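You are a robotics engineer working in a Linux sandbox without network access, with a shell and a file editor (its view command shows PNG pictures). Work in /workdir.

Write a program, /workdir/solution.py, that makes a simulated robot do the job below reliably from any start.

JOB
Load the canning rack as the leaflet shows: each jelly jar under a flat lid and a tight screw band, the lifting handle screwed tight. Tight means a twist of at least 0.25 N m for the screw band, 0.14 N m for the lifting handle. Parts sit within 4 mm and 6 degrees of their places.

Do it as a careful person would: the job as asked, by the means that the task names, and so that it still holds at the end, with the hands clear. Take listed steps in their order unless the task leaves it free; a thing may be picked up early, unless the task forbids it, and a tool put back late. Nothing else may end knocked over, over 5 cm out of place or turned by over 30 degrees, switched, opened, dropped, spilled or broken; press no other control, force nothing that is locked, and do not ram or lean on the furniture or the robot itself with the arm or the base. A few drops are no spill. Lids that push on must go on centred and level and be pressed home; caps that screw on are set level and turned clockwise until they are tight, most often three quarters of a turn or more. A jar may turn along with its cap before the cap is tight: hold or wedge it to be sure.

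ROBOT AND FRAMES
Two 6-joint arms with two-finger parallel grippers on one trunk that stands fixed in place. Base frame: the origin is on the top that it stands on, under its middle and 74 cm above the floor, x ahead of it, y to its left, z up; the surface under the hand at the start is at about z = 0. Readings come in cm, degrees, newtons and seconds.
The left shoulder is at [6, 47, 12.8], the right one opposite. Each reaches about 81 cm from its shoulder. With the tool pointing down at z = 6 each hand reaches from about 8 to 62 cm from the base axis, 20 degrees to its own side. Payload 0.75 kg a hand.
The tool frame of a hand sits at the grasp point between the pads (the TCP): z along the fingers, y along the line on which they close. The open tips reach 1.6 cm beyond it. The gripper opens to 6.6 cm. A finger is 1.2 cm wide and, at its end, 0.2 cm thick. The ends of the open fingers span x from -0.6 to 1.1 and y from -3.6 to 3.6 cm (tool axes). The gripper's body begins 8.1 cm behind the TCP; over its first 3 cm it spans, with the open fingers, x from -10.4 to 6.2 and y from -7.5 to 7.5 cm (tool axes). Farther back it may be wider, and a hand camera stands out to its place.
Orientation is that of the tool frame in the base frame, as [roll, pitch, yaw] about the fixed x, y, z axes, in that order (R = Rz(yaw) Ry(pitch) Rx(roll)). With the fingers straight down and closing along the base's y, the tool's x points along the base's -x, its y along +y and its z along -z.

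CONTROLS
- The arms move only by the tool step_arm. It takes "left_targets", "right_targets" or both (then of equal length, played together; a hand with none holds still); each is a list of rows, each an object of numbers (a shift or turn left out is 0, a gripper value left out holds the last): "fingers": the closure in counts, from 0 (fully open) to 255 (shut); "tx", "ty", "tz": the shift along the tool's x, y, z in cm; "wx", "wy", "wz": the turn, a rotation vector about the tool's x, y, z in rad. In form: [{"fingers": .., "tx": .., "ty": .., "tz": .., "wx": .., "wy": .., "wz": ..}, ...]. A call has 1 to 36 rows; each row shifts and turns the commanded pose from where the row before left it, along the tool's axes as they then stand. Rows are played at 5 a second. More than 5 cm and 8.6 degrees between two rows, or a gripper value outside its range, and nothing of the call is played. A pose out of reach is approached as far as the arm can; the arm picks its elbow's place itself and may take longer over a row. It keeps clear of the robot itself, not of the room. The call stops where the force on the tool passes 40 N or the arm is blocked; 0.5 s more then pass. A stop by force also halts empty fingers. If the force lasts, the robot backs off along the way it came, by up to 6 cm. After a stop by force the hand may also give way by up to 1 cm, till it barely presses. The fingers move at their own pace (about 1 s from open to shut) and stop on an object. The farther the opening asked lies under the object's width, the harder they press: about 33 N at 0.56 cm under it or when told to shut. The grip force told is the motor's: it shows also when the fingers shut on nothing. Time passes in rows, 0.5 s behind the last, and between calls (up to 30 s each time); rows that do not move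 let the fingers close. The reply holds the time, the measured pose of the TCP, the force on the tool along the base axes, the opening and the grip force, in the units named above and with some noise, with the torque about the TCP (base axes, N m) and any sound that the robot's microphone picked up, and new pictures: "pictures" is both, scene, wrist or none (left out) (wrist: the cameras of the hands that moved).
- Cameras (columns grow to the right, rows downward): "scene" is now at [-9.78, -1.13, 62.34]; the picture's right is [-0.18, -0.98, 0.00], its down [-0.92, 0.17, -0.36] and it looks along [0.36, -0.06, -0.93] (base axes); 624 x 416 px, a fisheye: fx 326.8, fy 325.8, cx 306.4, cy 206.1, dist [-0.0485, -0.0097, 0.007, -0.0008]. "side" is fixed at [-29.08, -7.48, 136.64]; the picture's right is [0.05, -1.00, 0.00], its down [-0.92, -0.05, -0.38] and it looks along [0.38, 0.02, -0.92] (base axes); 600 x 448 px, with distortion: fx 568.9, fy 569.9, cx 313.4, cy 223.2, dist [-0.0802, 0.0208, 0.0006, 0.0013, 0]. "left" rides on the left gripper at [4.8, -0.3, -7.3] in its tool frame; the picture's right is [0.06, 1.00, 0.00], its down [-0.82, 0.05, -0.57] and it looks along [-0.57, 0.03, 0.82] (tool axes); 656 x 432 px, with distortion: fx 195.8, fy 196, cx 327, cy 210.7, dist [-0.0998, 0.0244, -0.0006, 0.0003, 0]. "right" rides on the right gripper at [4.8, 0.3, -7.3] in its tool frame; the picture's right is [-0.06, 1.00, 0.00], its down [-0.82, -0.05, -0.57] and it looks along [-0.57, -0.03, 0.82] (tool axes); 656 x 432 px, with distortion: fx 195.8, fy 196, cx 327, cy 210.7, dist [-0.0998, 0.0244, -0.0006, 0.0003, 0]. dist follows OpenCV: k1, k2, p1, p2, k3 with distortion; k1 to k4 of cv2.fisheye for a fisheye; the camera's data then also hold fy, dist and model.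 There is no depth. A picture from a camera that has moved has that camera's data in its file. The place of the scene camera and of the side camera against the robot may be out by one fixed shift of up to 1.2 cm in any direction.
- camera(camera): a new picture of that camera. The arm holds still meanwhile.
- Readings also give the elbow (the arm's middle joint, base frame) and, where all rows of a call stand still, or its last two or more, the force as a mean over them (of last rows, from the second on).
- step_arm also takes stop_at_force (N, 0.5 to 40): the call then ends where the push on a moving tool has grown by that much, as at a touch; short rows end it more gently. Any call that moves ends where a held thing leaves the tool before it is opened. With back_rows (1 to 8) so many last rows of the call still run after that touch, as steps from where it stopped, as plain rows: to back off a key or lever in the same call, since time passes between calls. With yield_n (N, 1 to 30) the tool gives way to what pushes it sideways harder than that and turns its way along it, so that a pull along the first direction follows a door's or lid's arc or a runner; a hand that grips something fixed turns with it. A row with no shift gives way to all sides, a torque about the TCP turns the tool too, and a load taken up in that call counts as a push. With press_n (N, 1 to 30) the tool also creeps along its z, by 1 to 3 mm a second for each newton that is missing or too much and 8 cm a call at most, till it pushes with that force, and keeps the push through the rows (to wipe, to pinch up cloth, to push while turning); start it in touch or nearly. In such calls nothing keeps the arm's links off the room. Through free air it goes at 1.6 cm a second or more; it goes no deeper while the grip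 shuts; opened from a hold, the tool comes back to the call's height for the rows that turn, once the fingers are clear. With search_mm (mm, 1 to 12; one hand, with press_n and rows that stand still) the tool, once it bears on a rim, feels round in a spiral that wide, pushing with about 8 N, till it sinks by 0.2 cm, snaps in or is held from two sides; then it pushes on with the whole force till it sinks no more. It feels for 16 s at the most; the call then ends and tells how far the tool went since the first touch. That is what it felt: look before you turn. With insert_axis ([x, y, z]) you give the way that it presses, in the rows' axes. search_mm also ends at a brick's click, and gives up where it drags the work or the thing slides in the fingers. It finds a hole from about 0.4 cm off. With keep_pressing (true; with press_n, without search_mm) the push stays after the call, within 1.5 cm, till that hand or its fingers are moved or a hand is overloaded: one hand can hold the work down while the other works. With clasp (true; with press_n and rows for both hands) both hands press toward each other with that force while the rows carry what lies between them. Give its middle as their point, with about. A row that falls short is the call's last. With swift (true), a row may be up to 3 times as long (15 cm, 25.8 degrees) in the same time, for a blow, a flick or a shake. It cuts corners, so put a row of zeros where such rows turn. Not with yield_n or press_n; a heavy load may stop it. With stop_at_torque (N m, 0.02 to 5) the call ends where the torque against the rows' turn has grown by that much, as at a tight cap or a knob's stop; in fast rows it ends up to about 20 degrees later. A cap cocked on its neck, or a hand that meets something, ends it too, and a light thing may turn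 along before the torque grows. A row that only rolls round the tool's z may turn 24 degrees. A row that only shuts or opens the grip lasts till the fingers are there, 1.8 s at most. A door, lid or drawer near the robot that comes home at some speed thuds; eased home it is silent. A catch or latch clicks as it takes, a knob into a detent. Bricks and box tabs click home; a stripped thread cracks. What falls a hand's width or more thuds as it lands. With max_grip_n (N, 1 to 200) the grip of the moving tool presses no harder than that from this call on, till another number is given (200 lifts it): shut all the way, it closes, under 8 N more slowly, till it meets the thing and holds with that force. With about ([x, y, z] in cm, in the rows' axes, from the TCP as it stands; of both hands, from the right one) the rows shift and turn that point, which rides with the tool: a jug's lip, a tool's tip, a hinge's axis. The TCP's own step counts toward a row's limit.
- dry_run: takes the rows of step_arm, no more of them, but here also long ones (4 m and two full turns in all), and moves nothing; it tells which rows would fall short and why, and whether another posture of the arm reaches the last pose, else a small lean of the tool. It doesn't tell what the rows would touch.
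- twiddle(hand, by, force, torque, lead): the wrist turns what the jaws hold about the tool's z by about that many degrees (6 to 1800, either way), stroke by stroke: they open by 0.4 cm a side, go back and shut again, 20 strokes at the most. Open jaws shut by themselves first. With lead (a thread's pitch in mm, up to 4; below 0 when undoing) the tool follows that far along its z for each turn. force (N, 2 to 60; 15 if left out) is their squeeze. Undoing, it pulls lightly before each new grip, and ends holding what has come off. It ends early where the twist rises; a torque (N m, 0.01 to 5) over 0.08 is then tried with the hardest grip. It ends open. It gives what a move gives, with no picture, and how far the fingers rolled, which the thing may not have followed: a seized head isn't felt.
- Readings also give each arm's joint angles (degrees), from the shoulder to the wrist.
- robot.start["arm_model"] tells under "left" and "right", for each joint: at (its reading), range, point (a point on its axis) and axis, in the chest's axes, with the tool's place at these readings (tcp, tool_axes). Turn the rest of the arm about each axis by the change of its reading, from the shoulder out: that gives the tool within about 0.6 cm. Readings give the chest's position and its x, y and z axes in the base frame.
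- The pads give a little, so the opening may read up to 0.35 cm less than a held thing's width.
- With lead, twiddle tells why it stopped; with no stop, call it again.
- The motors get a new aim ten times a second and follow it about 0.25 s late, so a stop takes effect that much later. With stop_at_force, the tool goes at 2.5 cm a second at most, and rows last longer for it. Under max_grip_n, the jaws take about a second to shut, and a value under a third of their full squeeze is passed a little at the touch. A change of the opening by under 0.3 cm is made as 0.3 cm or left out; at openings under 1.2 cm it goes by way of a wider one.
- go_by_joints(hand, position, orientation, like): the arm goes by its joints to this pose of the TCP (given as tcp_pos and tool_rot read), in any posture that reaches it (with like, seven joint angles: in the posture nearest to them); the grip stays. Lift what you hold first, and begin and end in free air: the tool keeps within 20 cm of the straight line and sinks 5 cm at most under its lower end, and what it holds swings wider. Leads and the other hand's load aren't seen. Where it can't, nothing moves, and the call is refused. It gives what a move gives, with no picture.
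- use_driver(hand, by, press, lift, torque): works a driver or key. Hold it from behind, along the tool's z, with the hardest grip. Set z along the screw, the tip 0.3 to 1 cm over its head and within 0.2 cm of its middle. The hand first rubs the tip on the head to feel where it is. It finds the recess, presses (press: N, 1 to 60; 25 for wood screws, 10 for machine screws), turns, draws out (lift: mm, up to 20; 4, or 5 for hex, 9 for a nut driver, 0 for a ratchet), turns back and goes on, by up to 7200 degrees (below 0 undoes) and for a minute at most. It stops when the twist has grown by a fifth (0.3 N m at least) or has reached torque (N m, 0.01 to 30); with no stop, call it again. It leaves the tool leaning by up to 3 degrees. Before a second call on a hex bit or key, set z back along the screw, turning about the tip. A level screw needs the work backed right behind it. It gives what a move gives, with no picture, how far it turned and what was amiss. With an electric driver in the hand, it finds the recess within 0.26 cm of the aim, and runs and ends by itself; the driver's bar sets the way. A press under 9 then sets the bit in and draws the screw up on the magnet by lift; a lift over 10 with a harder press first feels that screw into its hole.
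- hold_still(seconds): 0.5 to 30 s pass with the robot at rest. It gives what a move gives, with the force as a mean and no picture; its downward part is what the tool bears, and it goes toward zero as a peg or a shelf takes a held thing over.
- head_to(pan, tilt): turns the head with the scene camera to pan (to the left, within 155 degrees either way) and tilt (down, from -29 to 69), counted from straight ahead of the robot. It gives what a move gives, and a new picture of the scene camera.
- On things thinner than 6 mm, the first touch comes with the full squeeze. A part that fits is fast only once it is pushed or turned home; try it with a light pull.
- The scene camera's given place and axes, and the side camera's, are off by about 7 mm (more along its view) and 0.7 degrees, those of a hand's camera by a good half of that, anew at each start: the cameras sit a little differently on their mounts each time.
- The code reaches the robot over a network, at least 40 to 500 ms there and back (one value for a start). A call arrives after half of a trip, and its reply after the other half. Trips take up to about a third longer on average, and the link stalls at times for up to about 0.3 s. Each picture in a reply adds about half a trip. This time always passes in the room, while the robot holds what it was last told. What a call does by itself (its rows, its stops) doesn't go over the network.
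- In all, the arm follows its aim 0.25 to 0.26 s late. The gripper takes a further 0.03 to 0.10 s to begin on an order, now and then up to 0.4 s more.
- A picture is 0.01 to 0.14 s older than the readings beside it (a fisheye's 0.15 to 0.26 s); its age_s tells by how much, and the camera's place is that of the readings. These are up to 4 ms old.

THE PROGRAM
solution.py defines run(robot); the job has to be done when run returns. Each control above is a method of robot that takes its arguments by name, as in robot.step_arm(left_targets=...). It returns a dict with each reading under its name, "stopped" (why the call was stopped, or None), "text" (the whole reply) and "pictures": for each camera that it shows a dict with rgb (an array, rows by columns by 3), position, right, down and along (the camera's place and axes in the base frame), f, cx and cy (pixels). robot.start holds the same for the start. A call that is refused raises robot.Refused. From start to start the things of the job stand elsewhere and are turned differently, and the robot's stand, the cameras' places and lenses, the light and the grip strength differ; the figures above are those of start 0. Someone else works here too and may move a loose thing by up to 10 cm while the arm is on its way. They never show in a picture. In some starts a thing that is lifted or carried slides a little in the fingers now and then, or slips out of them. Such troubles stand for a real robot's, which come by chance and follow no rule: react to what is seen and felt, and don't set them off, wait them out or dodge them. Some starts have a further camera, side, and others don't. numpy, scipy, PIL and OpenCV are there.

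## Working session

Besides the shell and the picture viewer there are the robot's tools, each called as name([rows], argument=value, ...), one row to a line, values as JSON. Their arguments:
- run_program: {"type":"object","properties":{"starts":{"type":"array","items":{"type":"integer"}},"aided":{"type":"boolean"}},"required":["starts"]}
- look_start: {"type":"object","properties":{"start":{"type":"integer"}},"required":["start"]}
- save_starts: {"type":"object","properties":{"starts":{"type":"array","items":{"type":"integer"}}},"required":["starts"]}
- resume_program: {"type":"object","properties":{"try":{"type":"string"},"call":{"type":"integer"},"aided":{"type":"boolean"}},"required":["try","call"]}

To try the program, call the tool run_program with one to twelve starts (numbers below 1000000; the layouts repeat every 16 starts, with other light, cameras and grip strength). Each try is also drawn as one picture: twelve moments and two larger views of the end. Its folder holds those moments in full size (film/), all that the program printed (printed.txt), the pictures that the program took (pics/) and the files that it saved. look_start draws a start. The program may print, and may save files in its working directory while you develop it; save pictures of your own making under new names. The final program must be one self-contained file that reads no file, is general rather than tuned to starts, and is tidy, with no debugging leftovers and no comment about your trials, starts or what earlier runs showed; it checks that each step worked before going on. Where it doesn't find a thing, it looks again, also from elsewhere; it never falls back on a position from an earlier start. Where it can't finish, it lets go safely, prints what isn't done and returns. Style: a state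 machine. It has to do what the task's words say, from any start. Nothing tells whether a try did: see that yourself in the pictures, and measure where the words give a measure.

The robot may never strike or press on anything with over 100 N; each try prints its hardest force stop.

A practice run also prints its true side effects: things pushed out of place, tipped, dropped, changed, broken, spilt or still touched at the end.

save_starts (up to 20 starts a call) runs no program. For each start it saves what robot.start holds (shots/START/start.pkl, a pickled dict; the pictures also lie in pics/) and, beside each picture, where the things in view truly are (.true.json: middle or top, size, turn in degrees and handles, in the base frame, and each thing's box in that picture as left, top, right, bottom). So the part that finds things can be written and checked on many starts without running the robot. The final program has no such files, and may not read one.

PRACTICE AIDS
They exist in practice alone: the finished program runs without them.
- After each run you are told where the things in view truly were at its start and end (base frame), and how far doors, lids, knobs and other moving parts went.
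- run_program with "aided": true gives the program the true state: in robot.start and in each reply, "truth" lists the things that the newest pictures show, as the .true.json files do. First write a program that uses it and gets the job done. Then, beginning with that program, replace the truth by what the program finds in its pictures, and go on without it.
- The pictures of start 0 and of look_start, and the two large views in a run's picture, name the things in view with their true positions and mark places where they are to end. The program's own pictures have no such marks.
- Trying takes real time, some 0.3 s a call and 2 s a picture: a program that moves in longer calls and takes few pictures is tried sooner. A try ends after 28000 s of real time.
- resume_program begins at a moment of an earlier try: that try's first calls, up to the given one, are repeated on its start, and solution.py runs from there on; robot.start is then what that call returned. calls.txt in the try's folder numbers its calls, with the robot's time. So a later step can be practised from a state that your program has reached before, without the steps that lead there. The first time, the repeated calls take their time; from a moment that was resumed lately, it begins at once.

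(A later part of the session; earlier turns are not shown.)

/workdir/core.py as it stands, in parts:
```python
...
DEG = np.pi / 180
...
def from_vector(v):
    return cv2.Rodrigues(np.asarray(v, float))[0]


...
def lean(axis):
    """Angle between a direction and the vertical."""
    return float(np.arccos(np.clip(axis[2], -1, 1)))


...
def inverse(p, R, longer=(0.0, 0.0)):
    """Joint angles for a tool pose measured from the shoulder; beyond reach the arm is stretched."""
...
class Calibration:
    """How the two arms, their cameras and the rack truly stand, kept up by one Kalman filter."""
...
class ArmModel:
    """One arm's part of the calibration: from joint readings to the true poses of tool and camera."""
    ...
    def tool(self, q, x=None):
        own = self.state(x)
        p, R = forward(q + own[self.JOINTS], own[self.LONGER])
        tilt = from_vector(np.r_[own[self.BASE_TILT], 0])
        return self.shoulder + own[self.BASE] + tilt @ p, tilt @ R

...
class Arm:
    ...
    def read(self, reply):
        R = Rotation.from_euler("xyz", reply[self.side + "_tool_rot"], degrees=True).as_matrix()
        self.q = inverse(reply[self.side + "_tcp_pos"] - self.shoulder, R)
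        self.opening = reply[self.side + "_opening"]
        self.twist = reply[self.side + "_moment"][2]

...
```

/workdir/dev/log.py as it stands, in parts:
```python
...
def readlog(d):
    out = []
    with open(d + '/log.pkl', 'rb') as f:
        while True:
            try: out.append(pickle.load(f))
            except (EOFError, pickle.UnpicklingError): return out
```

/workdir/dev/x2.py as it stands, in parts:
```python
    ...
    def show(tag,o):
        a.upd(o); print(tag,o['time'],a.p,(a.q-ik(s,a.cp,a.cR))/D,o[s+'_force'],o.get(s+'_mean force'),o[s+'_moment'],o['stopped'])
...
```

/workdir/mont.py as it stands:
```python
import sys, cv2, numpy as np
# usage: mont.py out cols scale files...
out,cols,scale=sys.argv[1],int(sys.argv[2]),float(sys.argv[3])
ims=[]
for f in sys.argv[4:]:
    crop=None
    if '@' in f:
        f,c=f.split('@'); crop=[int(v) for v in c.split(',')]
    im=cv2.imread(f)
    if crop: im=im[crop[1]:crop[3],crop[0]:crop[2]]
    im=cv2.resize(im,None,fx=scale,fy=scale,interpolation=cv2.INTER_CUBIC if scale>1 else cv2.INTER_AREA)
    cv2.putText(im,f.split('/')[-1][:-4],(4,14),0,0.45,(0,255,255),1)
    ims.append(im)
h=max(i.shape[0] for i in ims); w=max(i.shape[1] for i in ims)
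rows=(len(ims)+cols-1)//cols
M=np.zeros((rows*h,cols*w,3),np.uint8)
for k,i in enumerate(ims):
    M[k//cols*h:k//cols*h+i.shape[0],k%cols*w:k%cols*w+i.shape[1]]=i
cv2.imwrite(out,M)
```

View /tmp/m.png

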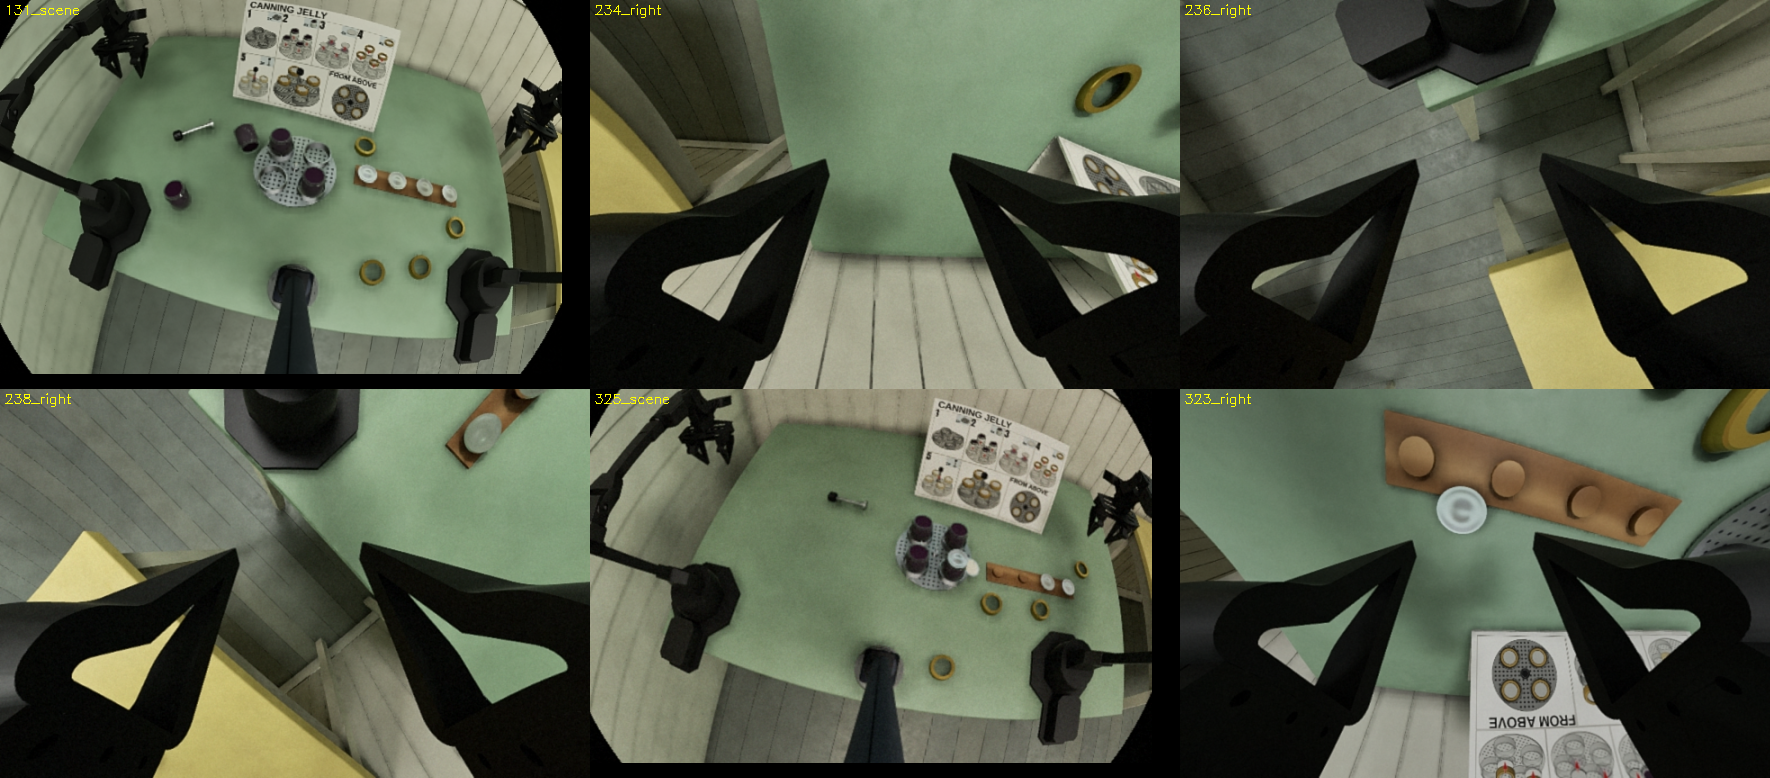

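```bash
cd /workdir && cat > dev/pl.sh <<'EOF'
#!/bin/bash
# pl.sh run from to : verbose log between calls
f=/workdir/runs/$1/verbose.txt; [ -f $f ] || f=/workdir/runs/$1/printed.txt
grep -v "   survey \|stops so far': [^}]*}$" $f | awk -v a=$2 -v b=$3 '{n=($1=="!")?$2:$1; if (n+0>0) cur=n+0} cur>=a && cur<=b' | cut -c1-${4:-170}
EOF
chmod +x dev/pl.sh; grep -B12 -A3 "has left the fingers" runs/020_start113/printed.txt | cut -c1-170; for s in 112 102 107; do grep -m1 -B16 -A12 "did not get the band" runs/020_start$s/printed.txt | grep -v "   survey" | cut -c1-150; echo; done
```

```text
    123 creep left 0.09 [30.29 15.4   5.94] miss [-0.02  0.07  0.09] F [-0.3  2.1  7.1] calls 7
126 t=217 inspect left jar 1
    129 rack True [35.07 10.96] 3.7 [0.07 0.26]
    129 measure jar [30.18 15.26  0.7 ] -> jar [30.15 15.25  0.7 ] 0.99 err [-0.05  0.25  0.  ] tilt 0.0/0.0
129 t=221 fetch left jar 3
    131 spot [43.75 45.75  0.  ] -> jar [43.51 45.91  0.  ] 1.00 err [-0.39  0.51  0.  ] tilt 0.0/0.0 BIG
    133 spot [43.51 45.91  0.  ] -> jar [43.49 45.89  0.  ] 1.00 err [-0.41  0.49  0.  ] tilt 0.0/0.0 BIG
    135 settle left [43.76 45.88  8.5 ] from [-0.27  0.    0.  ] to [-0.03  0.02 -0.11] tilt 0.3 calls 2
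    141 creep left 0.03 [43.76 45.88  5.3 ] miss [ 0.02 -0.07  0.03] F [2.9 0.5 6. ] calls 6
    142 grip left 5.51 25.6 moved [ 0.01 -0.04 -0.03] M [ 0.14 -0.14  0.01]
143 t=245 put_in_rack left jar 3
    146 rack True [35.03 10.99] 3.7 [0.03 0.29]
put_in_rack: the jar has left the fingers
146 t=256 recover left jar 3
152 t=269 survey left jar 3
    153    survey lid [ 28.5 -22.    1.5] 0.93 err [-0.1   0.    0.03] tilt 0.0/0.0
    344 held shift [0. 0. 0.] axis [ 0. -0. -1.] err [-0.13  0.02 -0.  ] tilt 0.6/1.0
    344 measure lid [24.28  4.66  7.1 ] -> lid [24.21  4.59  7.1 ] 0.77 err [-0.19  0.09  0.02] tilt 0.0/0.0
    346 held shift [0. 0. 0.] axis [ 0. -0. -1.] err [-0.12  0.03 -0.01] tilt 0.7/1.0
    351 settle right [24.11  4.51  9.74] from [ 0.09  0.11 -0.4 ] to [ 0.03  0.06 -0.22] tilt 0.6 calls 4
    356 creep left 0.15 [24.11  4.51  8.59] miss [-0.02  0.08  0.15] F [0.  0.5 7.1] calls 5
356 t=660 screw_band right band 1
    357 screw q6 -45 off [-0.11  0.01] z 8.58 f 7.0 F [-1.8 -4.9  9.8] twist 0.09 open 5.56
    358 screw q6 62 off [ 0.02 -0.06] z 8.44 f 7.0 F [ 4.1 11.2 17.5] twist 0.07 open 5.56
    359 screw q6 169 off [-0.09 -0.11] z 8.29 f 7.0 F [ -5.4 -11.9   9.8] twist 0.08 open 5.56
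    362 settle right [24.18  4.57  8.55] from [-0.13 -0.15 -0.22] to [ 0.02 -0.03 -0.21] tilt 0.2 calls 1
    364 grip right 5.56 32.7 moved [-0.    0.    0.01] M [-0.24 -0.07  0.01]
    365 screw q6 -11 off [-0.11 -0.11] z 8.24 f 7.0 F [-2.7 -6.8 10.1] twist 0.08 open 5.56
    366 screw q6 79 off [-0.27 -0.06] z 8.13 f 7.0 F [ 2.   8.2 16.9] twist 0.15 open 5.56
    367 screw q6 169 off [-0.1   0.04] z 8.13 f 7.0 F [-1.4 -5.5 10.7] twist 0.14 open 5.56
    371 settle right [24.18  4.57  8.55] from [-0.11 -0.04 -0.5 ] to [0.07 0.1  0.2 ] tilt 0.3 calls 2
    373 grip right 0.86 33.3 moved [0.08 0.12 1.23] M [-0.48  0.21  0.01]
screw_band: the fingers did not get the band
373 t=692 recover right band 1
379 t=704 survey right band 1
380 t=706 inspect right band 1
    382 rack True [28.68  0.02] 0.1 [-0.12  0.02]
    382 measure band [24.07  4.61  6.55] -> band [24.03  4.5   6.32] 1.00 err [-0.17  0.    0.07] tilt 0.0/0.0
383 t=722 fetch right band 2
    385 spot [ 39.75 -19.5    0.  ] -> band [ 39.98 -19.57   0.  ] 1.00 err [-0.02  0.13  0.05] tilt 0.0/0.0
    387 spot [ 39.98 -19.57   0.  ] -> band [ 39.99 -19.55   0.  ] 1.00 err [-0.01  0.15  0.05] tilt 0.0/0.0

    368 held shift [0. 0. 0.] axis [-0.  0. -1.] err [-0.68 -0.01 -0.07] tilt 0.7/1.0 BIG
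    368 measure lid [26.17  3.98  7.1 ] -> lid [26.19  3.93  7.1 ] 0.82 err [-0.61 -0.07  0.02] tilt 0.0/0.0 BIG
    370 held shift [0. 0. 0.] axis [-0.  0. -1.] err [-0.72  0.03 -0.07] tilt 0.9/1.0 BIG
    374 settle right [26.04  3.84  9.82] from [-0.03 -0.15 -0.2 ] to [ 0.05 -0.03  0.09] tilt 0.3 calls 3
    377 creep left 0.10 [26.04  3.84  8.67] miss [0.01 0.06 0.1 ] F [ 9.8 25.6  3.1] calls 3
377 t=632 screw_band right band 2
    378 screw q6 -40 off [-0.11  0.04] z 8.54 f 7.0 F [ 0.6  3.6 17.4] twist 0.05 open 5.51
    379 screw q6 65 off [ 0.   -0.04] z 8.37 f 7.0 F [ 2.8  8.  19.8] twist 0.05 open 5.47
    380 screw q6 170 off [-0.07 -0.02] z 8.18 f 7.0 F [-4.2 -9.5 13.5] twist 0.02 open 5.47
    385 settle right [26.15  3.93  8.55] from [-0.09 -0.01 -0.49] to [-0.03 -0.09 -0.01] tilt 0.1 calls 3
    387 grip right 5.47 32.5 moved [-0.02  0.04  0.01] M [-0.51  0.3  -0.05]
    388 screw q6 -10 off [-0.04  0.05] z 8.29 f 7.0 F [-1.5 -1.9 17. ] twist 0.06 open 5.47
    389 screw q6 79 off [-0.11  0.07] z 8.16 f 7.0 F [ 1.4  2.9 18.8] twist 0.18 open 5.47
    390 screw q6 170 off [-0.08  0.06] z 7.89 f 7.0 F [ -4.4 -13.2  11.7] twist 0.17 open 5.47
    394 settle right [26.15  3.93  8.55] from [-0.11  0.15 -0.57] to [-0.01  0.06  0.11] tilt 0.2 calls 2
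    396 grip right 0.0 25.2 moved [0.01 0.02 0.07] M [ 0.31 -0.08  0.03]
screw_band: the fingers did not get the band
396 t=664 recover right band 2
402 t=675 survey right band 2
403 t=676 inspect right band 2
    405 rack True [30.7   8.49] 0.0 [-0.7  -0.01]
    405 measure band [26.1   3.89  6.55] -> band [26.06  4.01  6.3 ] 1.00 err [-0.64  0.01  0.05] tilt 0.0/0.0 BIG
406 t=692 fetch right band 3
    408 spot [ 45.5  -14.75   0.  ] -> band [ 45.68 -14.46   0.  ] 1.00 err [-0.72  0.04  0.05] tilt 0.0/0.0 BIG
    410 spot [ 45.68 -14.46   0.  ] -> band [ 45.66 -14.49   0.  ] 1.00 err [-0.74  0.01  0.05] tilt 0.0/0.0 BIG

    354 held shift [0. 0. 0.] axis [ 0. -0. -1.] err [ 0.11 -0.08 -0.06] tilt 0.3/0.0
    354 measure lid [33.11 -0.91  7.1 ] -> lid [33.16 -0.92  7.1 ] 0.83 err [ 0.16 -0.02  0.02] tilt 0.0/0.0
    356 held shift [0. 0. 0.] axis [ 0. -0. -1.] err [ 0.13 -0.07 -0.03] tilt 0.7/1.0
    363 settle right [33.13 -1.05  9.89] from [-0.08  0.17  0.07] to [ 0.01 -0.02 -0.19] tilt 0.4 calls 6
    366 creep left 0.11 [33.13 -1.05  8.74] miss [-0.03  0.12  0.11] F [ 5.7  8.  11.9] calls 3
366 t=641 screw_band right band 0
    367 screw q6 -56 off [-0.14  0.07] z 8.37 f 7.0 F [-1.1 -1.5 11.2] twist 0.06 open 5.56
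    368 screw q6 57 off [-0.11 -0.01] z 7.84 f 7.0 F [-3.  -4.4 10.3] twist 0.1 open 5.52
    369 screw q6 170 off [-0.13 -0.06] z 7.19 f 7.0 F [-3.9 -6.5  6.6] twist 0.09 open 5.48
    373 settle right [33.19 -1.    8.55] from [-0.15 -0.13 -1.6 ] to [-0.07 -0.06 -0.17] tilt 0.4 calls 2
    375 grip right 5.5 24.5 moved [0.   0.01 0.04] M [-0.07  0.13 -0.03]
    376 screw q6 -11 off [-0.11  0.01] z 8.60 f 7.0 F [-1.2 -1.7 13.2] twist 0.07 open 5.48
    377 screw q6 79 off [-0.14 -0.  ] z 8.41 f 7.0 F [-3.6 -7.  10.3] twist 0.15 open 5.5
    378 screw q6 169 off [-0.03  0.05] z 8.17 f 7.0 F [ 1.6  2.4 14.1] twist 0.12 open 5.5
    381 settle right [33.19 -1.    8.55] from [ 0.    0.04 -0.37] to [ 0.06  0.12 -0.13] tilt 0.3 calls 1
    383 grip right 1.03 25.3 moved [0.07 0.05 1.14] M [ 0.14 -0.06  0.07]
screw_band: the fingers did not get the band
383 t=672 recover right band 0
389 t=684 survey right band 0
390 t=686 inspect right band 0
    392 rack True [28.55 -5.51] -0.1 [ 0.05 -0.01]
    392 measure band [33.15 -0.92  6.55] -> band [33.1  -1.02  6.24] 1.00 err [ 0.1  -0.12 -0.01] tilt 0.0/0.0
392 t=694 fetch right band 3
    394 spot [ 42.  -30.5   0. ] -> band [ 41.6  -30.16   0.  ] 1.00 err [ 0.   -0.16  0.05] tilt 0.0/0.0
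    396 spot [ 41.6  -30.16   0.  ] -> band [ 41.62 -30.14   0.  ] 1.00 err [ 0.02 -0.14  0.05] tilt 0.0/0.0
```

```bash
cd /workdir && dev/pl.sh 020_start115 258 300; echo; grep -B3 -A10 "out of reach" runs/020_start101/printed.txt | grep -v "   survey" | cut -c1-250 | head -40; python3 - <<'EOF'
exec(open('/workdir/dev/show.py').read())
for d,n in (('020_start111',131),('020_start114',308),('020_start115',0)):
    for name,k,o,m in readlog('/workdir/runs/'+d):
        if o and o.get('stopped') and 'left the tool' not in o['stopped']:
            s='left' if 'left_targets' in k else 'right'; print(d,m,s,o[s+'_tcp_pos'],o[s+'_tool_rot'],o[s+'_force'],o[s+'_joint angles'],len(k[s+'_targets']),o['stopped'][:60])
EOF
```

```text
    258 rack True [30.71  1.98] 11.9 [0.11 0.08]
    258 held shift [0. 0. 0.] axis [ 0.01  0.   -1.  ] err [-0.   -0.   -0.15] tilt 0.5/3.0
    258 measure jar [36.14 -1.53  0.7 ] -> jar [36.12 -1.53  0.7 ] 0.99 err [0.02 0.07 0.  ] tilt 0.0/0.0
    261 settle right [35.9  -1.73  9.04] from [0.1  0.05 0.15] to [ 0.04  0.   -0.04] tilt 0.3 calls 1
    265 creep left 0.63 [35.9  -1.73  8.14] miss [-0.03 -0.02  0.63] F [-3.9 -5.8  9.9] calls 4
put_in_rack: the lid does not come down
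265 t=423 recover right lid 3
267 t=425 survey right lid 3
270 t=434 inspect right lid 3
    272 rack True [30.73  2.01] 11.9 [0.13 0.11]
    272 measure lid [36.18 -1.54  7.1 ] -> None
    275 rack True [30.68  1.98] 11.9 [0.08 0.08]
    275 measure lid [36.13 -1.57  7.1 ] -> None
    278 rack True [30.7  2. ] 11.9 [0.1 0.1]
    278 measure lid [36.15 -1.55  7.1 ] -> None
278 t=462 relay right lid 3
    281 settle right [  3.97 -24.71   1.94] from [ 0.06 -0.13 -0.06] to [ 0.04 -0.02 -0.1 ] tilt 0.1 calls 1
relay: the right hand was stopped: stopped in row 2 (right hand): the force on the tool passed its limit at 47 N (the readings are from after the stop); the commanded pos
284 t=474 recover right lid 3
286 t=476 survey right lid 3
289 t=482 relay right lid 3
    294 settle right [  4.19 -23.78   1.94] from [ 0.16  0.02 -0.17] to [-0.03  0.03 -0.03] tilt 0.6 calls 3
relay: the right hand was stopped: stopped in row 2 (right hand): the force on the tool passed its limit at 44 N (the readings are from after the stop); the commanded pos
298 t=496 recover right lid 3
300 t=498 survey right lid 3

    505 measure band [31.24  6.56  6.55] -> band [31.16  6.62  6.26] 0.99 err [-0.04  0.32  0.01] tilt 0.0/0.0
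506 t=824 fetch right band 0
    508 spot [  7.25 -32.25   0.  ] -> band [  8.14 -31.65   0.  ] 1.00 err [0.44 0.15 0.05] tilt 0.0/0.0 BIG
      ! 509 None {'right hand out of reach, approached as far as the arm can': "row 18 (row 18: the arm would meet the robot's body; short by 1.3 cm and 0.0 degrees)"}
fetch: the right hand was stopped: out of reach
509 t=833 recover right band 0
516 t=843 survey right band 0
517 t=844 fetch right band 0
    519 spot [  7.25 -32.     0.  ] -> band [  8.07 -31.67   0.  ] 1.00 err [0.37 0.13 0.05] tilt 0.0/0.0
    521 spot [  8.07 -31.67   0.  ] -> band [  8.04 -31.7    0.  ] 1.00 err [0.34 0.1  0.05] tilt 0.0/0.0
    521 settle right [  8.1  -31.62   3.69] from [ 0.03 -0.06  0.  ] to [ 0.03 -0.06  0.  ] tilt 0.1 calls 0
      ! 522 None {'right hand out of reach, approached as far as the arm can': "row 1 (row 1: the arm would meet the robot's body; short by 0.6 cm and 1.0 degrees)"}
fetch: the right hand was stopped: out of reach
522 t=853 recover right band 0
529 t=861 survey right band 0
530 t=863 fetch right band 0
    532 spot [  7.5  -32.25   0.  ] -> band [  8.11 -31.66   0.  ] 1.00 err [0.41 0.14 0.05] tilt 0.0/0.0 BIG
    534 spot [  8.11 -31.66   0.  ] -> band [  8.08 -31.7    0.  ] 1.00 err [0.38 0.1  0.05] tilt 0.0/0.0
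    535 settle right [  8.09 -31.61   3.73] from [-0.17  0.09  0.  ] to [-0.02 -0.11 -0.02] tilt 0.6 calls 1
    538 creep left -0.09 [  8.09 -31.61   2.  ] miss [ 0.    0.06 -0.09] F [0.4 1.3 8.1] calls 3
020_start111 131 left [17.62, 73.57, 20.81] [-172.8, -17.6, -119.4] [-3.7, -9.9, -3.8] [-69.3, -0.9, 0.0, 97.0, 4.5, 102.3, -7.5] 20 stopped in row 16 (left hand): the arm was blocked; the comm
020_start111 158 left [18.05, 73.73, 22.39] [-172.1, -15.1, -118.8] [-3.7, -10.5, -3.5] [-69.6, -2.2, 0.0, 95.1, 5.8, 103.1, -6.9] 21 stopped in row 18 (left hand): the force on the tool passed 
020_start111 185 left [16.59, 73.54, 22.2] [-173.0, -16.3, -115.7] [-2.2, -9.6, -4.6] [-71.6, -2.9, 0.0, 96.4, 5.1, 103.5, -5.8] 21 stopped in row 18 (left hand): the force on the tool passed 
020_start111 212 left [19.35, 73.95, 22.26] [-172.4, -15.2, -121.4] [-4.0, -9.6, -4.2] [-67.0, -0.7, 0.0, 93.5, 5.4, 103.2, -7.0] 21 stopped in row 17 (left hand): the force on the tool passed 
020_start111 239 left [17.35, 73.57, 22.23] [-172.1, -15.5, -117.2] [-2.3, -10.3, -5.5] [-70.8, -2.8, 0.0, 96.2, 5.9, 103.0, -6.5] 21 stopped in row 18 (left hand): the force on the tool passed 
020_start111 266 left [17.51, 73.67, 22.05] [-172.7, -15.6, -118.4] [-3.4, -9.8, -4.4] [-70.1, -2.4, 0.0, 96.0, 5.1, 102.9, -7.1] 21 stopped in row 18 (left hand): the force on the tool passed 
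020_start111 293 left [17.78, 73.76, 22.18] [-172.7, -15.2, -118.3] [-2.9, -9.1, -4.5] [-69.6, -2.4, 0.0, 95.6, 5.2, 102.7, -6.6] 21 stopped in row 18 (left hand): the force on the tool passed 
020_start114 308 left [37.06, 63.31, 21.08] [-178.6, -9.8, -157.7] [-7.7, -4.1, -4.0] [-27.9, 5.0, 0.0, 87.7, 0.4, 97.3, -5.6] 21 stopped in row 11 (left hand): the force on the tool passed 
020_start114 335 left [37.05, 63.34, 21.81] [-178.2, -9.1, -156.5] [-10.4, -5.7, -4.8] [-28.3, 4.5, 0.0, 86.8, 1.0, 97.9, -4.6] 21 stopped in row 11 (left hand): the force on the tool passed 
020_start114 362 left [37.08, 63.24, 21.66] [-177.8, -9.9, -156.3] [-10.5, -5.9, -4.2] [-28.3, 5.1, 0.0, 86.6, 1.4, 98.5, -4.4] 20 stopped in row 10 (left hand): the force on the tool passed 
020_start114 389 left [37.28, 63.21, 21.69] [-177.9, -9.4, -157.5] [-10.8, -5.8, -5.1] [-28.0, 5.1, 0.0, 86.4, 1.1, 98.1, -5.4] 21 stopped in row 11 (left hand): the force on the tool passed 
020_start114 416 left [36.79, 63.32, 21.82] [-178.2, -9.8, -156.6] [-11.1, -4.9, -4.5] [-28.4, 4.6, 0.0, 86.9, 1.0, 98.6, -4.9] 21 stopped in row 11 (left hand): the force on the tool passed 
020_start114 443 left [36.83, 63.33, 21.57] [-178.4, -9.9, -157.1] [-10.3, -4.8, -4.8] [-28.2, 4.6, 0.0, 87.2, 0.7, 98.2, -5.2] 20 stopped in row 10 (left hand): the force on the tool passed 
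020_start114 470 left [37.25, 63.37, 21.91] [-178.6, -9.5, -157.0] [-11.5, -5.7, -5.2] [-27.9, 5.1, 0.0, 85.9, 0.6, 98.6, -4.8] 20 stopped in row 10 (left hand): the force on the tool passed 
020_start115 284 right [4.32, -24.14, 1.55] [-177.0, 0.1, -76.1] [1.8, -1.9, 3.2] [96.7, -7.2, 0.0, 143.9, -4.3, 43.0, -4.1] 2 stopped in row 2 (right hand): the force on the tool passed 
020_start115 298 right [4.52, -23.4, 1.53] [-177.9, 2.0, -121.3] [0.3, -3.1, -1.8] [96.0, -5.9, 0.0, 142.3, -4.1, 43.3, 40.2] 2 stopped in row 2 (right hand): the force on the tool passed 
020_start115 307 right [4.12, -24.48, 1.55] [-177.9, -2.4, -31.1] [0.0, -4.2, 2.1] [97.7, -7.6, 0.0, 144.2, -4.8, 43.3, -47.9] 2 stopped in row 2 (right hand): the force on the tool passed 
020_start115 319 right [4.01, -24.61, 1.57] [-179.9, -3.2, 13.8] [0.9, -1.3, 2.3] [97.9, -8.0, 0.0, 144.7, -4.8, 42.9, -92.4] 2 stopped in row 2 (right hand): the force on the tool passed 
020_start115 337 right [4.64, -24.73, 1.56] [-179.7, 2.6, -166.4] [1.1, -1.6, 4.7] [95.8, -8.1, 0.0, 144.7, -3.8, 43.3, 84.9] 2 stopped in row 2 (right hand): the force on the tool passed 
020_start115 353 right [4.4, -24.62, 1.57] [-176.8, 0.0, -75.6] [1.2, -3.4, 1.4] [96.9, -8.1, 0.0, 144.8, -4.6, 43.0, -4.2] 2 stopped in row 2 (right hand): the force on the tool passed 
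```

```bash
cd /workdir && cat > dev/tr.py <<'EOF'
# tr.py run from to side: modelled tool poses call by call
exec(open('/workdir/dev/show.py').read())
d,a,b,side=sys.argv[1],int(sys.argv[2]),int(sys.argv[3]),sys.argv[4]
L=readlog('/workdir/runs/'+d); st=L[0][2]; cal=Calibration(); sh=np.array(st['chest position'])+st['arm_model'][side]['point'][1]
m=ArmModel(cal,int(side=='right'),sh,np.zeros(3),np.eye(3)); cmd=None
for name,k,o,n in L:
    if name in('view','placed'): cal.x=k['x']; continue
    if not o or side+'_tcp_pos' not in o: continue
    R=Rotation.from_euler('xyz',o[side+'_tool_rot'],degrees=True).as_matrix(); p=np.array(o[side+'_tcp_pos'])-sh
    rows=k.get(side+'_targets',[])
    if cmd is None or o.get('stopped') or any('out of reach' in x for x in o): cmd=(p,R)
    else:
        for r in rows: cmd=(cmd[0]+cmd[1]@[r.get(x,0) for x in('tx','ty','tz')],cmd[1]@from_vector([r.get(x,0) for x in('wx','wy','wz')]))
    if a<=n<=b:
        q=inverse(p,R); P,RR=m.tool(q); print(n,'t%.1f'%o['time'],len(rows),'fing' if rows and 'fingers' in rows[0] else '    ',P,'lean %.1f'%(lean(-RR[:,2])/DEG),'q6 %.0f'%(q[5]/DEG),'aim-q',(inverse(*cmd)-q)/DEG,'F',np.array(o[side+'_force']).round(0),'open',o[side+'_opening'])
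EOF
python3 dev/tr.py 020_start112 366 374 right; echo; python3 dev/tr.py 020_start102 389 397 right; echo;  python3 dev/tr.py 020_start115 213 229 right
```

```text
366 t679.7 6      [23.91  4.5   8.13] lean 0.6 q6 79 aim-q [-0.12  0.77  1.48  0.18 -0.65  0.76] F [ 2.  8. 17.] open 5.56
367 t681.7 6      [24.08  4.6   8.13] lean 0.1 q6 169 aim-q [-0.1   0.83  1.57  0.49 -0.34  1.07] F [-1. -6. 11.] open 5.56
368 t682.8 1      [24.08  4.6   8.14] lean 0.2 q6 169 aim-q [ 0.01 -1.71  0.81  0.52 -0.38 -0.18] F [-1. -5.  0.] open 5.56
369 t684.2 2 fing [24.07  4.52  8.05] lean 0.3 q6 169 aim-q [ 0.01 -1.7   0.62  0.55 -0.4  -0.18] F [ 5. 18.  3.] open 6.55
370 t685.4 2      [24.12  4.37  8.27] lean 0.6 q6 169 aim-q [ 0.01 -1.64  0.    0.46 -0.05  0.11] F [-4. -9. -6.] open 6.55
371 t686.7 2      [24.25  4.67  8.75] lean 0.3 q6 169 aim-q [ 0.03 -1.64  0.61  0.5  -0.88  0.27] F [ -4. -10.  -5.] open 6.55
372 t690.1 13      [24.31  4.83  8.96] lean 0.8 q6 -100 aim-q [-0.01 -1.58  0.89  0.6  -0.7  -0.17] F [1. 4. 0.] open 6.55
373 t692.3 2 fing [24.39  4.95 10.19] lean 1.9 q6 -101 aim-q [ 0.03 -0.68  1.59  0.59 -1.18  0.3 ] F [ 5. 13. 13.] open 0.86
374 t693.4 0      [24.4   4.95 10.19] lean 1.9 q6 -101 aim-q [ 0.04 -0.69  1.61  0.59 -1.18  0.31] F [ 4. 11. 12.] open 0.86

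389 t652.2 6      [26.04  4.01  8.16] lean 0.3 q6 79 aim-q [-0.1   2.25  0.74  0.47 -0.35  0.56] F [ 1.  3. 19.] open 5.47
390 t654.1 6      [26.07  4.    7.89] lean 0.2 q6 170 aim-q [-0.1   2.34  0.35  0.57  0.06  0.27] F [ -4. -13.  12.] open 5.47
391 t654.9 1      [26.07  4.02  7.93] lean 0.3 q6 170 aim-q [-0.   -0.46 -0.33  0.57 -0.16 -0.2 ] F [ -7. -18.  -6.] open 5.47
392 t656.3 2 fing [26.04  4.09  7.98] lean 0.3 q6 170 aim-q [-0.02 -0.53 -0.1   0.45 -0.23 -0.2 ] F [ -5. -12.  -3.] open 6.6
393 t657.3 2      [26.08  3.85  8.13] lean 0.7 q6 170 aim-q [-0.07 -2.36 -0.03  0.59  0.   -0.28] F [ 0.  1. -7.] open 6.6
394 t658.4 2      [26.14  3.99  8.66] lean 0.2 q6 170 aim-q [-0.06 -2.52  0.5   0.46 -0.75 -0.27] F [ 0. -1. -6.] open 6.6
395 t661.7 13      [26.2   3.99  9.27] lean 0.9 q6 -100 aim-q [-0.06 -1.62  0.02  0.63 -0.33 -0.49] F [ 5. 14.  0.] open 6.6
396 t663.5 2 fing [26.21  4.01  9.34] lean 0.9 q6 -100 aim-q [-0.05 -1.67  0.24  0.61 -0.5  -0.18] F [-2. -4. -5.] open 0.0
397 t664.4 0      [26.22  4.02  9.37] lean 1.0 q6 -100 aim-q [-0.08 -1.58  0.15  0.69 -0.38 -0.2 ] F [-1. -2. -5.] open 0.0

213 t328.3 2      [36.01 -1.38  9.16] lean 0.2 q6 -94 aim-q [ 0.16 -1.3  -0.38 -0.02  0.5  -0.15] F [ 3.  4. -4.] open 4.84
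214 t329.2 2      [35.99 -1.4   9.2 ] lean 0.2 q6 -94 aim-q [ 0.16 -1.1  -0.66 -0.03  0.68 -0.17] F [ 5.  3. -3.] open 4.84
215 t330.2 2      [36.06 -1.37  8.79] lean 0.3 q6 -94 aim-q [ 0.17  0.43  0.58  0.07 -0.11 -0.11] F [1. 2. 4.] open 4.84
216 t331.2 2      [36.05 -1.36  8.75] lean 0.3 q6 -94 aim-q [ 0.16  0.44  1.01  0.27 -0.47  0.17] F [ 3.  5. 11.] open 4.84
217 t332.2 2      [36.04 -1.37  8.76] lean 0.4 q6 -94 aim-q [ 0.16  0.69  0.93  0.26 -0.34  0.5 ] F [ 9. 14. 16.] open 4.84
218 t333.2 2      [35.97 -1.45  8.74] lean 0.3 q6 -93 aim-q [0.14 0.77 0.77 0.28 0.36 0.29] F [6. 6. 9.] open 4.83
219 t334.0 1      [35.94 -1.49  8.73] lean 0.3 q6 -93 aim-q [-0.09 -0.43  0.03  0.08  0.09  0.01] F [ 8. 12.  7.] open 4.84
220 t335.2 2 fing [35.95 -1.51  8.67] lean 0.3 q6 -93 aim-q [-0.07 -0.31 -0.31  0.07  0.41  0.02] F [11. 18.  7.] open 6.6
221 t336.1 2      [35.95 -1.47 10.25] lean 0.3 q6 -94 aim-q [-0.09 -1.61  0.41  0.07 -0.2   0.15] F [ 3.  6. -1.] open 6.6
222 t341.9 26      [32.62 -4.33 11.88] lean 0.5 q6 -162 aim-q [-0.16  0.07  0.31  0.09 -0.23  0.01] F [ -7. -14.  -3.] open 6.6
223 t342.7 1      [32.7  -4.2  11.88] lean 0.4 q6 -162 aim-q [-0.13 -0.19  0.74  0.02 -0.29  0.05] F [ -8. -14.  -3.] open 6.6
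224 t348.1 23      [36.07 -1.8   9.69] lean 0.3 q6 -4 aim-q [-0.24  0.72 -0.48  0.18  0.13  0.08] F [2. 4. 5.] open 6.6
225 t349.0 2      [36.1  -1.54  9.87] lean 0.0 q6 -4 aim-q [-0.24  0.53 -0.27  0.24 -0.09 -0.16] F [-2. -3.  2.] open 6.6
226 t350.0 2      [36.16 -1.56  9.33] lean 0.1 q6 -4 aim-q [-0.19  0.55  0.2  -0.05 -0.28 -0.19] F [1. 2. 5.] open 6.6
227 t351.0 2      [36.15 -1.45  8.78] lean 0.3 q6 -4 aim-q [-0.23 -0.02  1.26  0.24 -1.04 -0.34] F [0. 0. 5.] open 6.6
228 t353.1 2 fing [36.12 -1.53  8.24] lean 0.3 q6 -4 aim-q [-0.21  0.06  0.1   0.25 -0.03 -0.3 ] F [-4. -5.  1.] open 4.9
229 t354.3 3      [36.11 -1.49 10.16] lean 0.6 q6 -4 aim-q [-0.2  -1.99  0.09  0.16 -0.26 -0.1 ] F [-2. -4. -8.] open 4.9
```

```bash
cd /workdir && cat > dev/fric.py <<'EOF'
exec(open('/workdir/dev/show.py').read())
import matplotlib; matplotlib.use('Agg'); import matplotlib.pyplot as plt
EOF
python3 dev/fric.py 2>&1 | tail -1; cat > dev/fric.py <<'EOF'
exec(open('/workdir/dev/show.py').read())
def series(d,side):
    L=readlog(d); st=L[0][2]; sh=np.array(st['chest position'])+st['arm_model'][side]['point'][1]; cmd=None; out=[]
    for name,k,o,n in L:
        if not o or side+'_tcp_pos' not in o: continue
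        R=Rotation.from_euler('xyz',o[side+'_tool_rot'],degrees=True).as_matrix(); p=np.array(o[side+'_tcp_pos'])-sh
        rows=k.get(side+'_targets',[])
        if cmd is None or o.get('stopped') or any('out of reach' in x for x in o): cmd=(p,R)
        else:
            for r in rows: cmd=(cmd[0]+cmd[1]@[r.get(x,0) for x in('tx','ty','tz')],cmd[1]@from_vector([r.get(x,0) for x in('wx','wy','wz')]))
        out.append(dict(n=n,t=o['time'],q=inverse(p,R)/DEG,aim=inverse(*cmd)/DEG,p=p,rows=rows,open=o[side+'_opening'],pic=bool(k.get('pictures')),lean=lean(-R[:,2])))
    return out
if __name__=='__main__':
  for d in sorted(glob.glob('/workdir/runs/020_*'))[:8]:
    for side in('left','right'):
        S=series(d,side); txt=''
        for j in (1,2,4):
            A=[];b=[];later=[]
            for s0,s1,s2 in zip(S,S[1:],S[2:]):
                dq=s1['q'][j]-s0['q'][j]
                if s1['rows'] and abs(dq)>0.3 and (s1['open']>6.4) and s1['lean']<.3 and (s2['pic'] or s1['p'][2]>-3) and s1['p'][2]>-9:
                    e=s1['aim'][j]-s1['q'][j]; A.append([np.sign(e+(.55 if j==1 else 0)),1,(np.hypot(*s1['p'][:2])-45)/10]); b.append(e)
                    if s2['pic']: later.append((s2['q'][j]-s1['q'][j])*A[-1][0])
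            A=np.array(A);b=np.array(b)
            if len(b)<20: continue
            x=np.linalg.lstsq(A,b,rcond=None)[0]; r=b-A@x
            txt+=' | j%d n%d play %.2f bias %.2f /r %.2f sd %.2f max %.2f creep %.2f %.2f'%(j,len(b),*x,r.std(),np.abs(r).max(),np.median(later),np.max(later))
        print(d[-3:],side[0],txt)
EOF
python3 dev/fric.py
```

```text
ModuleNotFoundError: No module named 'matplotlib'
101 l  | j1 n93 play 0.86 bias -0.53 /r -0.13 sd 0.42 max 1.07 creep 0.12 0.34 | j2 n99 play 0.47 bias -0.14 /r -0.00 sd 0.30 max 0.92 creep 0.12 0.65 | j4 n94 play 0.32 bias 0.07 /r -0.02 sd 0.24 max 0.65 creep 0.07 0.52
101 r  | j1 n42 play 0.82 bias -1.00 /r -0.28 sd 0.38 max 1.08 creep 0.09 0.44 | j2 n43 play 0.65 bias 0.02 /r 0.14 sd 0.33 max 0.86 creep 0.06 0.28 | j4 n44 play 0.40 bias 0.02 /r 0.02 sd 0.22 max 0.64 creep 0.09 0.41
102 l  | j1 n85 play 0.91 bias -0.60 /r -0.20 sd 0.33 max 1.19 creep 0.07 0.23 | j2 n94 play 0.50 bias 0.19 /r 0.10 sd 0.37 max 0.87 creep 0.09 0.34 | j4 n88 play 0.35 bias -0.05 /r -0.04 sd 0.26 max 0.76 creep -0.00 0.23
102 r  | j1 n40 play 0.91 bias -0.48 /r -0.19 sd 0.58 max 1.29 creep 0.09 0.24 | j2 n43 play 0.39 bias -0.05 /r 0.05 sd 0.25 max 0.52 creep 0.08 0.36 | j4 n42 play 0.31 bias -0.04 /r 0.03 sd 0.21 max 0.47 creep 0.08 0.29
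103 l  | j1 n23 play 1.08 bias -0.48 /r -0.28 sd 0.17 max 0.37 creep 0.08 0.29 | j2 n24 play 0.51 bias 0.05 /r 0.18 sd 0.22 max 0.65 creep 0.12 0.44 | j4 n23 play 0.31 bias -0.01 /r -0.11 sd 0.17 max 0.41 creep 0.07 0.29
103 r  | j1 n40 play 0.87 bias -0.68 /r -0.34 sd 0.33 max 1.32 creep 0.08 0.39 | j2 n45 play 0.46 bias 0.04 /r 0.12 sd 0.26 max 0.68 creep 0.08 0.61 | j4 n42 play 0.33 bias -0.12 /r -0.10 sd 0.17 max 0.37 creep 0.08 0.32
107 l  | j1 n28 play 0.97 bias -0.08 /r -0.03 sd 0.48 max 1.45 creep 0.10 0.19 | j2 n29 play 0.48 bias -0.29 /r -0.13 sd 0.38 max 0.77 creep 0.14 0.57 | j4 n28 play 0.32 bias 0.12 /r 0.01 sd 0.24 max 0.49 creep 0.15 0.54
107 r  | j1 n80 play 0.91 bias -0.84 /r -0.18 sd 0.42 max 1.26 creep 0.07 0.43 | j2 n93 play 0.57 bias -0.42 /r -0.19 sd 0.49 max 1.31 creep 0.05 0.84 | j4 n92 play 0.43 bias 0.16 /r -0.05 sd 0.28 max 0.95 creep 0.02 0.51
108 l  | j1 n29 play 0.75 bias -0.99 /r -0.38 sd 0.44 max 0.89 creep 0.15 0.26 | j2 n31 play 0.44 bias -0.26 /r -0.17 sd 0.23 max 0.43 creep 0.04 0.25 | j4 n31 play 0.31 bias 0.05 /r 0.04 sd 0.16 max 0.31 creep 0.05 0.11
108 r  | j1 n83 play 0.84 bias -0.98 /r -0.29 sd 0.37 max 1.14 creep 0.08 0.30 | j2 n93 play 0.45 bias -0.05 /r 0.01 sd 0.28 max 0.76 creep 0.07 0.73 | j4 n90 play 0.29 bias 0.02 /r -0.03 sd 0.20 max 0.53 creep 0.04 0.54
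109 l  | j1 n32 play 1.24 bias -0.00 /r -0.18 sd 0.24 max 0.49 creep 0.08 0.28 | j2 n33 play 0.43 bias -0.25 /r -0.06 sd 0.35 max 0.69 creep 0.11 0.37 | j4 n33 play 0.28 bias 0.03 /r -0.03 sd 0.17 max 0.39 creep 0.09 0.21
109 r  | j1 n70 play 0.88 bias -0.60 /r -0.02 sd 0.45 max 0.84 creep 0.08 0.26 | j2 n80 play 0.51 bias -0.33 /r -0.15 sd 0.39 max 1.71 creep 0.12 0.48 | j4 n79 play 0.29 bias 0.01 /r 0.02 sd 0.24 max 0.79 creep 0.05 0.24
110 l  | j1 n63 play 0.86 bias -0.47 /r -0.17 sd 0.46 max 1.19 creep 0.13 0.42 | j2 n73 play 0.43 bias -0.05 /r 0.03 sd 0.30 max 0.59 creep 0.12 0.67 | j4 n67 play 0.24 bias 0.02 /r 0.01 sd 0.15 max 0.33 creep 0.07 0.34
110 r  | j1 n48 play 1.01 bias -0.38 /r -0.29 sd 0.34 max 1.53 creep 0.08 0.27 | j2 n57 play 0.54 bias -0.14 /r -0.08 sd 0.37 max 0.78 creep 0.14 0.62 | j4 n51 play 0.43 bias 0.07 /r -0.00 sd 0.26 max 0.76 creep 0.07 0.62
111 l  | j1 n90 play 0.78 bias -0.24 /r 0.12 sd 0.44 max 1.27 creep 0.16 0.47 | j2 n113 play 0.95 bias -1.29 /r -0.64 sd 1.11 max 3.61 creep 0.12 0.84 | j4 n89 play 0.44 bias 0.60 /r 0.37 sd 0.53 max 1.81 creep 0.05 0.57
111 r 
```

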